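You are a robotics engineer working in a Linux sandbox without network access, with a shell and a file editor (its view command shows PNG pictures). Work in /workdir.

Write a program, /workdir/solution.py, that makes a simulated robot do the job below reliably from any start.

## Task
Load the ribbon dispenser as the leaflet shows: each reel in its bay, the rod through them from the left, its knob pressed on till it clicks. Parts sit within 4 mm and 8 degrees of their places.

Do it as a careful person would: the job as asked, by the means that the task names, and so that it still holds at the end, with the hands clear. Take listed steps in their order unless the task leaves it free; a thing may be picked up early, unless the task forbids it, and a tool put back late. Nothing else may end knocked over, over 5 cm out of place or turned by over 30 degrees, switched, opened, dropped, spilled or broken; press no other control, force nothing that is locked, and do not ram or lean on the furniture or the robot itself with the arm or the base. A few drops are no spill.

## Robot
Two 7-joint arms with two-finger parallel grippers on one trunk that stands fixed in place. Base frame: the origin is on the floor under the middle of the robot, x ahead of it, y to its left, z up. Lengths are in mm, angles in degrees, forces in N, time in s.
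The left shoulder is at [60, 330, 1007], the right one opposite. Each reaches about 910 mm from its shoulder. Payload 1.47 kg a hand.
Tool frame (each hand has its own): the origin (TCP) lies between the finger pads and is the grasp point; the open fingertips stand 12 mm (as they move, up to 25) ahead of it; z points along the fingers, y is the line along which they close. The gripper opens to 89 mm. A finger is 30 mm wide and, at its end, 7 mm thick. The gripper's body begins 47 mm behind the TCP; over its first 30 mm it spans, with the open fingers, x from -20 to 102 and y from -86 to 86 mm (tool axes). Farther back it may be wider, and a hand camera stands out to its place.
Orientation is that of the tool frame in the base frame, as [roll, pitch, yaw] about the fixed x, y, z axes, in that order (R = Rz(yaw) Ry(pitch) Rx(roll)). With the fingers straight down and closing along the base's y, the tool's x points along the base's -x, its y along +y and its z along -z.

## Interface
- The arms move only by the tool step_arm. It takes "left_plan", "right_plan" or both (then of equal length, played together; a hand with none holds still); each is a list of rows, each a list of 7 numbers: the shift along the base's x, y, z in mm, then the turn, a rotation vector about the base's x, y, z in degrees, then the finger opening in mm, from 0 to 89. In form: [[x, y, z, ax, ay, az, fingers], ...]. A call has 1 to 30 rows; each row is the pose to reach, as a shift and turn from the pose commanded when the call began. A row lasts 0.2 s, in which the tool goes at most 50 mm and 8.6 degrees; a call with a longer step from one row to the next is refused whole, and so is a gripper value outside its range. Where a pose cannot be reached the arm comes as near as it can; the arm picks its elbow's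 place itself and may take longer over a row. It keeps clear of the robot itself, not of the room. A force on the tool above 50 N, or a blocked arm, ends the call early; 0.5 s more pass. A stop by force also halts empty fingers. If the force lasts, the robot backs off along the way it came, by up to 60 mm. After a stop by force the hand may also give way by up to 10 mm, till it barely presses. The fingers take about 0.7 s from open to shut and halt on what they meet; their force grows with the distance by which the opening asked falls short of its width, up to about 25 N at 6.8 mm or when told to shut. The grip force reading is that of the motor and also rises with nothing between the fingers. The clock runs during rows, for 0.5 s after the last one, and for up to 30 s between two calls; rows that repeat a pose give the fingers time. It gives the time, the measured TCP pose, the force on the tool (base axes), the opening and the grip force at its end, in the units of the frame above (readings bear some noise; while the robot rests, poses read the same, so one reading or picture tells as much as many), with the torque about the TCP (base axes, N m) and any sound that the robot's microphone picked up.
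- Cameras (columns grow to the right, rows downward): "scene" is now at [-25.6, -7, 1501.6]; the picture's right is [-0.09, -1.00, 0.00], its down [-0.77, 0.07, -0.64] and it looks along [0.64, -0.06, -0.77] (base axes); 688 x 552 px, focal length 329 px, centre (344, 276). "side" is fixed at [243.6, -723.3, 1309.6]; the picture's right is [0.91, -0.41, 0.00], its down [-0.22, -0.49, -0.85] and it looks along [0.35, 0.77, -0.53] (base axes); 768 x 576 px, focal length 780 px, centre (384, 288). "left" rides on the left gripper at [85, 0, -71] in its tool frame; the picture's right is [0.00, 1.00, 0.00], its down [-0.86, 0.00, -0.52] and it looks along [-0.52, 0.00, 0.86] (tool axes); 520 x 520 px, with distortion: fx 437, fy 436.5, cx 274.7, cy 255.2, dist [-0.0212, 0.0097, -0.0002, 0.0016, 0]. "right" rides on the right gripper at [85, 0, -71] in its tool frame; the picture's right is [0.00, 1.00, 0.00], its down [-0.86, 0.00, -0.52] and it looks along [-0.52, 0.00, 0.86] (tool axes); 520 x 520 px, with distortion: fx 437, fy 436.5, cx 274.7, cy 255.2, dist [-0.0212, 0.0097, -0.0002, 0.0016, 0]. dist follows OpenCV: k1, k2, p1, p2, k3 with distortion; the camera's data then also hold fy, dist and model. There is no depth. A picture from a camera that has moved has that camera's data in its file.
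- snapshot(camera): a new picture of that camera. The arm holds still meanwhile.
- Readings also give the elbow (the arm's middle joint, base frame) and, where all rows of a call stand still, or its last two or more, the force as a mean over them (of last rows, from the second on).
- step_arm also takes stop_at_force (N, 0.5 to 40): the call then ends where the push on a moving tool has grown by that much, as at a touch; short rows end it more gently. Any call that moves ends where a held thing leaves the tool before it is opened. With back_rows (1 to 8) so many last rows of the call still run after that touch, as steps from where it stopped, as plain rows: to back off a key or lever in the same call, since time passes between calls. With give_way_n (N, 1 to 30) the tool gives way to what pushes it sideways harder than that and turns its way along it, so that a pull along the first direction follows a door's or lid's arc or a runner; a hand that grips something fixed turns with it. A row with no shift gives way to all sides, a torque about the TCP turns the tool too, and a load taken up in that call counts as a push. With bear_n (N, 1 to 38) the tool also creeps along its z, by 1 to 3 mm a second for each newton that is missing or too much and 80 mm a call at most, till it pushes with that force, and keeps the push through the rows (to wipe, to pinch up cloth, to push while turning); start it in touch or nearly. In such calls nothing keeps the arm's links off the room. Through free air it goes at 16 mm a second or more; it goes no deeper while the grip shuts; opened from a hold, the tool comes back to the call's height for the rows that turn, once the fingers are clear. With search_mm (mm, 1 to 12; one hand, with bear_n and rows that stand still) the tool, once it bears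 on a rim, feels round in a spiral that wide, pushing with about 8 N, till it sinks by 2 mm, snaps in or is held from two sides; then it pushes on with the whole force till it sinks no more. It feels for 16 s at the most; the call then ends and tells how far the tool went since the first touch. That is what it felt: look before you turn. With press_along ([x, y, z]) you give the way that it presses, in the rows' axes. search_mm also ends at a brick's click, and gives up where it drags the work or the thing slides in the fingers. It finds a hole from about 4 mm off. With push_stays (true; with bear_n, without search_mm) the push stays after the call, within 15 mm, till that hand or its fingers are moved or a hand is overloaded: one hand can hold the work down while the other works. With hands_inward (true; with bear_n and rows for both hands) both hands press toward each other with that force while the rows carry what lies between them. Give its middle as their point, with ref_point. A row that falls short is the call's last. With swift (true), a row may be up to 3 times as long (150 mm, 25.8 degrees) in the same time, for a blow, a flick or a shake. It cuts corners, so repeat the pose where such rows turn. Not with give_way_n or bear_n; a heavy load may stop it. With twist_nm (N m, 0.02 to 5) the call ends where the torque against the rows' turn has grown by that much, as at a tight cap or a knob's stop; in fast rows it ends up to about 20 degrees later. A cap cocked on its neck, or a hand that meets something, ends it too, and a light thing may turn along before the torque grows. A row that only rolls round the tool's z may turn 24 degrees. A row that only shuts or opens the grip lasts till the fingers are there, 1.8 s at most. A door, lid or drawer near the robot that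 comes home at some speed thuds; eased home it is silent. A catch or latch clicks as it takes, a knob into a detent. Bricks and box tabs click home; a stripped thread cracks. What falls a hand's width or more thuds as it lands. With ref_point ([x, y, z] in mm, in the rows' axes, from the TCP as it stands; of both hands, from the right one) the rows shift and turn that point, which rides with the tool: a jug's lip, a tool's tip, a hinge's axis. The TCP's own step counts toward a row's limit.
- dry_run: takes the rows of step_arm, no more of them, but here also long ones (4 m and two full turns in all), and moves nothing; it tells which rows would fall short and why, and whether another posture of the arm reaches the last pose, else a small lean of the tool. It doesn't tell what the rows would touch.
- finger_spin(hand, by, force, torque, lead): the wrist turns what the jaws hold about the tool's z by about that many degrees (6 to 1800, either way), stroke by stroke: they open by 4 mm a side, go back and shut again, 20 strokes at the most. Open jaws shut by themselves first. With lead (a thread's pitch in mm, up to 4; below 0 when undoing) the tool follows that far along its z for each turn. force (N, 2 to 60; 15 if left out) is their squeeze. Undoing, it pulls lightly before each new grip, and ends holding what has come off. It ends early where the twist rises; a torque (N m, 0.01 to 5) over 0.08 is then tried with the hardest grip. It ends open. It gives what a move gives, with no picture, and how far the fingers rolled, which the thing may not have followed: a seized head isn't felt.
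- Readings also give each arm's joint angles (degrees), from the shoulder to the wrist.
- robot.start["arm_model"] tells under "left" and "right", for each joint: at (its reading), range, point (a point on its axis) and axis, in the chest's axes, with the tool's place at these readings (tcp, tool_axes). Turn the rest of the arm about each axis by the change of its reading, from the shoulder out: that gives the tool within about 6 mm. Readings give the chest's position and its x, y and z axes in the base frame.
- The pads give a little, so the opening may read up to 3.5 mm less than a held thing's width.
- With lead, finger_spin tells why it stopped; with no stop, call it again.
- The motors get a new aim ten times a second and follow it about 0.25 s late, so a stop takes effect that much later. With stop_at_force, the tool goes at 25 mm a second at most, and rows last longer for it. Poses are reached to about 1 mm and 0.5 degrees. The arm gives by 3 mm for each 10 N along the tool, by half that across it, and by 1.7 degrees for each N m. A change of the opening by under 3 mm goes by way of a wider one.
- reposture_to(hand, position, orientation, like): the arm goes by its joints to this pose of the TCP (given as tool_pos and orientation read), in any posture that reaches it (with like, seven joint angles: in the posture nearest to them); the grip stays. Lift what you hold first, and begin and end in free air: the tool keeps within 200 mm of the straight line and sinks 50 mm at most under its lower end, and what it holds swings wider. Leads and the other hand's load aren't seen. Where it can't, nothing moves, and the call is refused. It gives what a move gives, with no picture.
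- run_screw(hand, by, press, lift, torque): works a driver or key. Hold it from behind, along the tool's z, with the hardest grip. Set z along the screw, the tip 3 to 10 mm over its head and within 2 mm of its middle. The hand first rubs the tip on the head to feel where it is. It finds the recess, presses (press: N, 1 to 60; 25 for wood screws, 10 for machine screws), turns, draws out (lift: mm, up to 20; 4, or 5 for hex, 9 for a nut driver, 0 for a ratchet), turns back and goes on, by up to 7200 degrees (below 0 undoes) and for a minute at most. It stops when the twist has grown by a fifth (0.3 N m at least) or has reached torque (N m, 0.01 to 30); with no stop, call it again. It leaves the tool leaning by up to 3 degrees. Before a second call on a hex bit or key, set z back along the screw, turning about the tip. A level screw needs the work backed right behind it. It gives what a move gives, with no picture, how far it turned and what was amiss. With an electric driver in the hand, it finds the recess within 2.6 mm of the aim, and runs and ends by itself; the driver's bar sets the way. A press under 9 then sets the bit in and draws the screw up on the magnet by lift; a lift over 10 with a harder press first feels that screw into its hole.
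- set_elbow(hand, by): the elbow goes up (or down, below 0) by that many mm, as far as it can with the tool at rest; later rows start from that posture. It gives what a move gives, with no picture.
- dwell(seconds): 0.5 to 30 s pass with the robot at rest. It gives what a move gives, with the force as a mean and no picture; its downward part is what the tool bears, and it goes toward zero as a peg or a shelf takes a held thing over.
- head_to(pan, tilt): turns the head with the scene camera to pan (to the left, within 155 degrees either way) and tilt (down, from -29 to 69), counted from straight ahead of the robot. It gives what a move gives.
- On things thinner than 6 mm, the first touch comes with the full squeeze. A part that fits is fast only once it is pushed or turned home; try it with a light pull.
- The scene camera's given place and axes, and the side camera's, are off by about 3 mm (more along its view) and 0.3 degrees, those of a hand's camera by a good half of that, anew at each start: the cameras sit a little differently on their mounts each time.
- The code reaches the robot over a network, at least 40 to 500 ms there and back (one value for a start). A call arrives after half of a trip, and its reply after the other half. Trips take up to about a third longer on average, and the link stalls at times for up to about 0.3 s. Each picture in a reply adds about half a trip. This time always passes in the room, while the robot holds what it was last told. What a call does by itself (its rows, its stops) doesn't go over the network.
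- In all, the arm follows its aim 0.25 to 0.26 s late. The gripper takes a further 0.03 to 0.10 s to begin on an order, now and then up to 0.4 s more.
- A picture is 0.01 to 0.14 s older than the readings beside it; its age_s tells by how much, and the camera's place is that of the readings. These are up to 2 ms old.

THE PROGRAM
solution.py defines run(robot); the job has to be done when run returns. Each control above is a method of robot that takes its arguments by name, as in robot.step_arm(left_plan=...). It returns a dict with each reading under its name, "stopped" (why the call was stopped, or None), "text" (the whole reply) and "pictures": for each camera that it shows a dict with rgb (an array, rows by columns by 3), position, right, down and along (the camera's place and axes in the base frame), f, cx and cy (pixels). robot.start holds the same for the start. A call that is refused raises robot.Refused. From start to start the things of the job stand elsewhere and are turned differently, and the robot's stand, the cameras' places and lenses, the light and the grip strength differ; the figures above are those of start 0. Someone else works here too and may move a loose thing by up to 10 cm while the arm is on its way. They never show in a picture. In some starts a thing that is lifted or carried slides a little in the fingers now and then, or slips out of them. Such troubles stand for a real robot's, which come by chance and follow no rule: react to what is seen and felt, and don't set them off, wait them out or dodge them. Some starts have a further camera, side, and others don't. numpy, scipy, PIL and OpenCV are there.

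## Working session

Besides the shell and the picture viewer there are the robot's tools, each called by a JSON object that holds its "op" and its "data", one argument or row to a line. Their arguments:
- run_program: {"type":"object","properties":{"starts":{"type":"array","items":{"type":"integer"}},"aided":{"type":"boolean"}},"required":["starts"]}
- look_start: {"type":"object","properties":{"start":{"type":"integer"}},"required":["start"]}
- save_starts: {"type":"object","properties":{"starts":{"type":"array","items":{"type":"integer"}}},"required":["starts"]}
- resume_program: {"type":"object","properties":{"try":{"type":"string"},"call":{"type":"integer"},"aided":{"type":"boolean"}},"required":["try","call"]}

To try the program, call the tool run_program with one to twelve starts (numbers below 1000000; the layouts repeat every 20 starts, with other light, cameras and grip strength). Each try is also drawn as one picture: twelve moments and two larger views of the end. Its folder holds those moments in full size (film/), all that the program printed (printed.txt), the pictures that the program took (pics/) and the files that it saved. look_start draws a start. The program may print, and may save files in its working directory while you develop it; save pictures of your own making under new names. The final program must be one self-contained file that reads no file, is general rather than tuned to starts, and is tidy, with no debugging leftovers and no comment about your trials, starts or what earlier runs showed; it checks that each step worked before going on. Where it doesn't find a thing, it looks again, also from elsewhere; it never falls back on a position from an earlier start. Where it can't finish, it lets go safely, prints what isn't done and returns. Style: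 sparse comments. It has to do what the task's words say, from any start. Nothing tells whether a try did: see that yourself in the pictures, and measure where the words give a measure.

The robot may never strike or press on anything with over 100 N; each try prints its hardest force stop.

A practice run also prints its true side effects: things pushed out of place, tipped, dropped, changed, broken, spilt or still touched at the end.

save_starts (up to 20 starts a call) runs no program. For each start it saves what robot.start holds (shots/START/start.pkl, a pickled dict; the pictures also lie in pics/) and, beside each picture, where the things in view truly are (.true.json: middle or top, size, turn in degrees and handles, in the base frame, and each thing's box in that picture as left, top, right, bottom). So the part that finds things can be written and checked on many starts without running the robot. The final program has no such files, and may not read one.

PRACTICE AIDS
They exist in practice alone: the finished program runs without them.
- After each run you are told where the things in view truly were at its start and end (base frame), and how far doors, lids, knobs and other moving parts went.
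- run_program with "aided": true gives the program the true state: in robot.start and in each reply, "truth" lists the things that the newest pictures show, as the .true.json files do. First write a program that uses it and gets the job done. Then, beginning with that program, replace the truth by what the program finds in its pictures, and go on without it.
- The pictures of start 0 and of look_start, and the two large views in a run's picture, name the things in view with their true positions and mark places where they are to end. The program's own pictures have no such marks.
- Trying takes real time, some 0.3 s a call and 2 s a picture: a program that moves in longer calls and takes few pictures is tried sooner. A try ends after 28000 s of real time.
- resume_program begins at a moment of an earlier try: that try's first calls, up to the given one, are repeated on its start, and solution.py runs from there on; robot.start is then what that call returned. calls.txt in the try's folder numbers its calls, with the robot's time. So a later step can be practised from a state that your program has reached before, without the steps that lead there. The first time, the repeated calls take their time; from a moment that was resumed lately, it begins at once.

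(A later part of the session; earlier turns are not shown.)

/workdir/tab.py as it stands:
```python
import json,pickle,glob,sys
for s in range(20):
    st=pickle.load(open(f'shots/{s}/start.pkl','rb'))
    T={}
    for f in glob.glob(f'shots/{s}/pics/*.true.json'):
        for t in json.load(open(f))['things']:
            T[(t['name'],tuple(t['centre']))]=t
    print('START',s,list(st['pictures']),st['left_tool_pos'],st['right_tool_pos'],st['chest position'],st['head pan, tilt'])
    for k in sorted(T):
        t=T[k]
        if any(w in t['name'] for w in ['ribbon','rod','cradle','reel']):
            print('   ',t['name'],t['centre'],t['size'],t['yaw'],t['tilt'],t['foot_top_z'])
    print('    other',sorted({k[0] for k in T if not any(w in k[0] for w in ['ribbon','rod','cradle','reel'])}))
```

View /workdir/runs/009_start0/film.png

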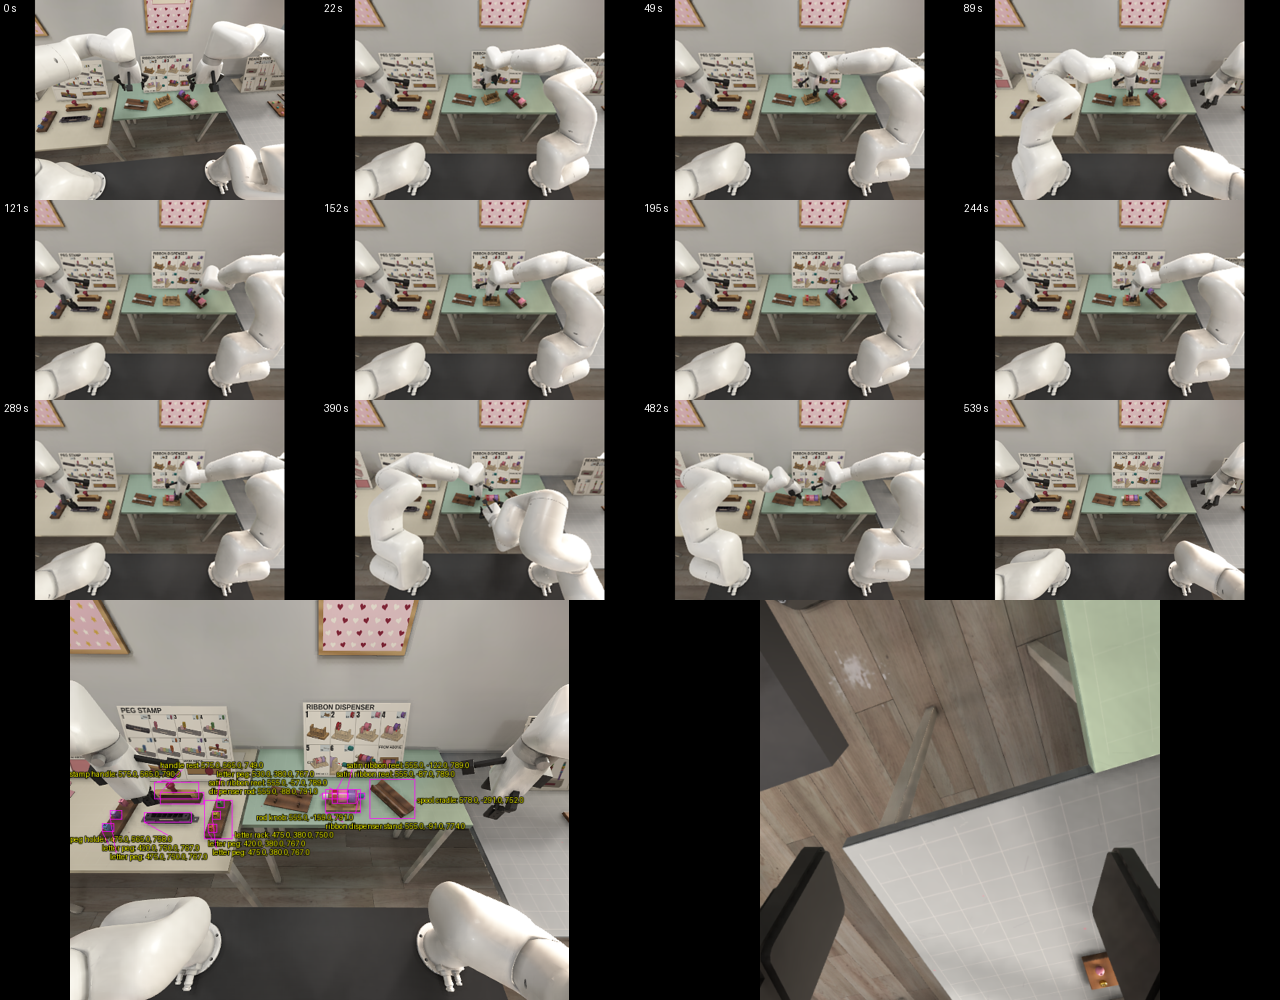

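```bash
cd /workdir; cat runs/009_start0/printed.txt; grep -n -i "snap\b" runs/009_start0/calls.txt | head; sed -n '305,308p' runs/009_start0/calls.txt | cut -c1-300; ls runs/009_start0/pics | tail -30; python tab.py 2>/dev/null | head -40
```

```text
305 514.0 s dwell
306 514.1 s snapshot
307 515.8 s step_arm
308 517.0 s dwell
289_right.json
289_right.png
298_right.json
298_right.png
307_right.json
307_right.png
319_right.json
319_right.png
322_right.json
322_right.png
325_right.json
325_right.png
328_right.json
328_right.png
331_right.json
331_right.png
334_right.json
334_right.png
338_right.json
338_right.png
341_right.json
341_right.png
344_right.json
344_right.png
347_right.json
347_right.png
355_right.json
355_right.png
359_scene.json
359_scene.png
START 0 ['scene', 'right', 'left', 'side'] [453.8, 90.7, 1051.7] [385.8, -254.9, 1085.8] [0.1, -0.1, 1007.1] [-5.3, 50.4]
    dispenser rod [549.0, 133.0, 766.0] [22.0, 22.0, 150.0] -70.0 90 [755.0, 777.0]
    ribbon dispenser stand [578.0, -90.0, 774.0] [136.0, 84.0, 68.0] -67.0 0 [740.0, 808.0]
    rod knob [592.0, 78.0, 764.0] [22.0, 22.0, 24.0] 75.0 90 [753.0, 775.0]
    rod rest [575.0, 123.0, 753.0] [180.0, 100.0, 26.0] -103.0 0 [740.0, 766.0]
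    satin ribbon reel [531.0, -323.0, 777.0] [54.0, 54.0, 34.0] -146.0 90 [750.0, 804.0]
    satin ribbon reel [588.0, -284.0, 777.0] [54.0, 54.0, 18.0] -146.0 90 [750.0, 804.0]
    satin ribbon reel [635.0, -252.0, 777.0] [54.0, 54.0, 26.0] -146.0 90 [750.0, 804.0]
    spool cradle [578.0, -291.0, 752.0] [180.0, 72.0, 24.0] 34.0 0 [740.0, 764.0]
    other ['letter peg', 'letter rack']
START 1 ['scene', 'right', 'left', 'side'] [432.4, 165.2, 1028.0] [431.9, -166.9, 1075.3] [-0.2, 0.1, 1007.0] [-1.4, 51.4]
    dispenser rod [476.0, 249.0, 766.0] [22.0, 22.0, 150.0] -60.0 90 [755.0, 777.0]
    ribbon dispenser stand [538.0, 12.0, 774.0] [136.0, 84.0, 68.0] 77.0 0 [740.0, 808.0]
    rod knob [528.0, 202.0, 764.0] [22.0, 22.0, 24.0] 85.0 90 [753.0, 775.0]
    rod rest [504.0, 244.0, 753.0] [180.0, 100.0, 26.0] -93.0 0 [740.0, 766.0]
    satin ribbon reel [468.0, -303.0, 777.0] [54.0, 54.0, 34.0] -169.0 90 [750.0, 804.0]
    satin ribbon reel [536.0, -290.0, 777.0] [54.0, 54.0, 18.0] -169.0 90 [750.0, 804.0]
    satin ribbon reel [592.0, -279.0, 777.0] [54.0, 54.0, 26.0] -169.0 90 [750.0, 804.0]
    spool cradle [524.0, -292.0, 752.0] [180.0, 72.0, 24.0] 11.0 0 [740.0, 764.0]
    other ['leaflet', 'letter peg', 'letter rack']
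START 2 ['scene', 'right', 'left', 'side'] [463.7, 231.0, 992.4] [354.6, -601.3, 1039.7] [-0.1, -0.1, 1007.0] [1.2, 40.2]
    dispenser rod [555.0, 210.0, 766.0] [22.0, 22.0, 150.0] -67.0 90 [755.0, 777.0]
    ribbon dispenser stand [617.0, 5.0, 774.0] [136.0, 84.0, 68.0] -74.0 0 [740.0, 808.0]
    rod knob [600.0, 156.0, 764.0] [22.0, 22.0, 24.0] 78.0 90 [753.0, 775.0]
    rod rest [582.0, 201.0, 753.0] [180.0, 100.0, 26.0] -100.0 0 [740.0, 766.0]
    satin ribbon reel [533.0, -239.0, 777.0] [54.0, 54.0, 34.0] 157.0 90 [750.0, 804.0]
    satin ribbon reel [596.0, -266.0, 777.0] [54.0, 54.0, 18.0] 157.0 90 [750.0, 804.0]
    satin ribbon reel [648.0, -289.0, 777.0] [54.0, 54.0, 26.0] 157.0 90 [750.0, 804.0]
    other ['letter peg', 'letter rack']
START 3 ['scene', 'right', 'left', 'side'] [328.4, 627.1, 1016.5] [424.0, -185.7, 1056.2] [-0.3, 0.2, 1007.1] [-2.3, 35.6]
    dispenser rod [667.0, 273.0, 766.0] [22.0, 22.0, 150.0] -35.0 90 [755.0, 777.0]
    ribbon dispenser stand [702.0, 37.0, 774.0] [136.0, 84.0, 68.0] 73.0 0 [740.0, 808.0]
    rod knob [734.0, 252.0, 764.0] [22.0, 22.0, 24.0] 110.0 90 [753.0, 775.0]
    satin ribbon reel [610.0, -148.0, 777.0] [54.0, 54.0, 34.0] -180.0 90 [750.0, 804.0]
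    satin ribbon reel [679.0, -148.0, 777.0] [54.0, 54.0, 18.0] -180.0 90 [750.0, 804.0]
    satin ribbon reel [736.0, -148.0, 777.0] [54.0, 54.0, 26.0] -180.0 90 [750.0, 804.0]
    spool cradle [667.0, -148.0, 752.0] [180.0, 72.0, 24.0] 0.0 0 [740.0, 764.0]
    other ['handle rest', 'letter peg', 'letter rack', 'peg holder', 'stamp handle']
START 4 ['scene', 'right', 'left', 'side'] [428.7, 174.5, 1069.9] [338.9, -617.7, 1015.5] [0.1, -0.1, 1007.0] [-9.5, 55.2]
    dispenser rod [622.0, 261.0, 766.0] [22.0, 22.0, 150.0] -67.0 90 [755.0, 777.0]
```

```bash
cd /workdir; python -c "
import cv2,numpy as np
d='runs/009_start0/pics/'
ims=[cv2.imread(d+f'{n}_right.png') for n in (307,331,338,344,347,355)]
cv2.imwrite('v/a.png',np.vstack([np.hstack(ims[:3]),np.hstack(ims[3:])]))
"; python tab.py | grep -E "START|stand|knob" | cut -c1-110 | paste - - - | awk '{$1=$1};1' | cut -c1-260
```

```text
START 0 ['scene', 'right', 'left', 'side'] [453.8, 90.7, 1051.7] [385.8, -254.9, 1085.8] [0.1, -0.1, 1007.1] [ ribbon dispenser stand [578.0, -90.0, 774.0] [136.0, 84.0, 68.0] -67.0 0 [740.0, 808.0] rod knob [592.0, 78.0, 764.0] [22.0, 22.0, 24.0] 75.0 90 [753
START 1 ['scene', 'right', 'left', 'side'] [432.4, 165.2, 1028.0] [431.9, -166.9, 1075.3] [-0.2, 0.1, 1007.0] ribbon dispenser stand [538.0, 12.0, 774.0] [136.0, 84.0, 68.0] 77.0 0 [740.0, 808.0] rod knob [528.0, 202.0, 764.0] [22.0, 22.0, 24.0] 85.0 90 [753.0
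START 2 ['scene', 'right', 'left', 'side'] [463.7, 231.0, 992.4] [354.6, -601.3, 1039.7] [-0.1, -0.1, 1007.0] ribbon dispenser stand [617.0, 5.0, 774.0] [136.0, 84.0, 68.0] -74.0 0 [740.0, 808.0] rod knob [600.0, 156.0, 764.0] [22.0, 22.0, 24.0] 78.0 90 [753.0
START 3 ['scene', 'right', 'left', 'side'] [328.4, 627.1, 1016.5] [424.0, -185.7, 1056.2] [-0.3, 0.2, 1007.1] ribbon dispenser stand [702.0, 37.0, 774.0] [136.0, 84.0, 68.0] 73.0 0 [740.0, 808.0] rod knob [734.0, 252.0, 764.0] [22.0, 22.0, 24.0] 110.0 90 [753.
START 4 ['scene', 'right', 'left', 'side'] [428.7, 174.5, 1069.9] [338.9, -617.7, 1015.5] [0.1, -0.1, 1007.0] ribbon dispenser stand [637.0, -80.0, 774.0] [136.0, 84.0, 68.0] -31.0 0 [740.0, 808.0] rod knob [668.0, 208.0, 764.0] [22.0, 22.0, 24.0] 77.0 90 [753
START 5 ['scene', 'right', 'left', 'side'] [449.2, 111.4, 990.8] [290.8, -657.3, 1055.7] [0.1, -0.0, 1006.9] [ ribbon dispenser stand [628.0, -166.0, 774.0] [136.0, 84.0, 68.0] -122.0 0 [740.0, 808.0] rod knob [655.0, 63.0, 764.0] [22.0, 22.0, 24.0] 99.0 90 [7
START 6 ['scene', 'right', 'left', 'side'] [440.4, 142.6, 1025.5] [343.2, -613.3, 1087.7] [-0.1, -0.1, 1006.8] ribbon dispenser stand [639.0, -53.0, 774.0] [136.0, 84.0, 68.0] 54.0 0 [740.0, 808.0] rod knob [641.0, 153.0, 764.0] [22.0, 22.0, 24.0] 72.0 90 [753
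START 7 ['scene', 'right', 'left', 'side'] [438.9, 146.7, 1037.3] [399.5, -233.7, 1034.9] [-0.0, 0.1, 1007.1] ribbon dispenser stand [550.0, -21.0, 774.0] [136.0, 84.0, 68.0] -172.0 0 [740.0, 808.0] rod knob [528.0, 138.0, 764.0] [22.0, 22.0, 24.0] 71.0 90 [75
START 8 ['scene', 'right', 'left', 'side'] [425.2, 183.0, 1056.0] [339.5, -617.1, 1006.8] [0.1, -0.1, 1007.0] ribbon dispenser stand [612.0, -64.0, 774.0] [136.0, 84.0, 68.0] 166.0 0 [740.0, 808.0] rod knob [645.0, 156.0, 764.0] [22.0, 22.0, 24.0] 75.0 90 [753
START 9 ['scene', 'right', 'left', 'side'] [441.6, 138.3, 1021.8] [428.9, -173.6, 1037.8] [0.0, -0.2, 1007.0] ribbon dispenser stand [596.0, -70.0, 774.0] [136.0, 84.0, 68.0] -5.0 0 [740.0, 808.0] rod knob [633.0, 178.0, 764.0] [22.0, 22.0, 24.0] 89.0 90 [753.
START 10 ['scene', 'right', 'left', 'side'] [377.4, 573.9, 1075.5] [325.8, -629.1, 1003.4] [-0.1, -0.0, 1007.0 ribbon dispenser stand [695.0, -80.0, 774.0] [136.0, 84.0, 68.0] 13.0 0 [740.0, 808.0] rod knob [724.0, 124.0, 764.0] [22.0, 22.0, 24.0] 98.0 90 [753
START 11 ['scene', 'right', 'left', 'side'] [381.1, 90.2, 1088.0] [292.6, -656.2, 1072.8] [0.1, -0.1, 1007.0] ribbon dispenser stand [575.0, -163.0, 774.0] [136.0, 84.0, 68.0] -32.0 0 [740.0, 808.0] rod knob [613.0, 134.0, 764.0] [22.0, 22.0, 24.0] 89.0 90 [75
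START 12 ['scene', 'right', 'left', 'side'] [375.7, 110.8, 1078.9] [550.4, -325.0, 1034.4] [0.3, 0.0, 1007.0] ribbon dispenser stand [585.0, -148.0, 774.0] [136.0, 84.0, 68.0] -56.0 0 [740.0, 808.0] rod knob [697.0, 101.0, 764.0] [22.0, 22.0, 24.0] 101.0 90 [7
START 13 ['scene', 'right', 'left', 'side'] [469.6, 644.0, 996.2] [400.8, -231.5, 1073.8] [0.0, 0.0, 1007.0] [ ribbon dispenser stand [621.0, -88.0, 774.0] [136.0, 84.0, 68.0] -155.0 0 [740.0, 808.0] rod knob [650.0, 140.0, 764.0] [22.0, 22.0, 24.0] 79.0 90 [7
START 14 ['scene', 'right', 'left', 'side'] [384.7, 74.3, 1064.3] [318.1, -636.3, 1056.1] [-0.2, -0.1, 1007.0] ribbon dispenser stand [600.0, -90.0, 774.0] [136.0, 84.0, 68.0] 111.0 0 [740.0, 808.0] rod knob [653.0, 149.0, 764.0] [22.0, 22.0, 24.0] 72.0 90 [75
START 15 ['scene', 'right', 'left', 'side'] [459.2, 56.4, 1018.1] [390.8, -247.9, 1057.9] [0.0, -0.0, 1006.9] ribbon dispenser stand [592.0, -157.0, 774.0] [136.0, 84.0, 68.0] 121.0 0 [740.0, 808.0] rod knob [572.0, 134.0, 764.0] [22.0, 22.0, 24.0] 70.0 90 [75
START 16 ['scene', 'right', 'left', 'side'] [448.0, 670.2, 1014.1] [344.7, -611.6, 1063.4] [0.0, 0.1, 1006.8] ribbon dispenser stand [677.0, -28.0, 774.0] [136.0, 84.0, 68.0] -53.0 0 [740.0, 808.0] rod knob [709.0, 196.0, 764.0] [22.0, 22.0, 24.0] 84.0 90 [753
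START 17 ['scene', 'right', 'left', 'side'] [444.6, 129.0, 1012.4] [412.3, -210.5, 1039.9] [-0.0, 0.1, 1006.9] ribbon dispenser stand [574.0, -118.0, 774.0] [136.0, 84.0, 68.0] -44.0 0 [740.0, 808.0] rod knob [604.0, 147.0, 764.0] [22.0, 22.0, 24.0] 90.0 90 [7
START 18 ['scene', 'right', 'left', 'side'] [438.8, 147.0, 1062.9] [350.0, -606.3, 1050.3] [0.0, 0.0, 1007.0] ribbon dispenser stand [671.0, 1.0, 774.0] [136.0, 84.0, 68.0] -18.0 0 [740.0, 808.0] rod knob [655.0, 141.0, 764.0] [22.0, 22.0, 24.0] 83.0 90 [753.0
START 19 ['scene', 'right', 'left', 'side'] [423.9, 186.2, 1010.3] [409.7, -215.3, 1072.9] [-0.1, -0.1, 1007.1 ribbon dispenser stand [699.0, -42.0, 774.0] [136.0, 84.0, 68.0] -136.0 0 [740.0, 808.0] rod knob [772.0, 149.0, 764.0] [22.0, 22.0, 24.0] 74.0 90 [7
```

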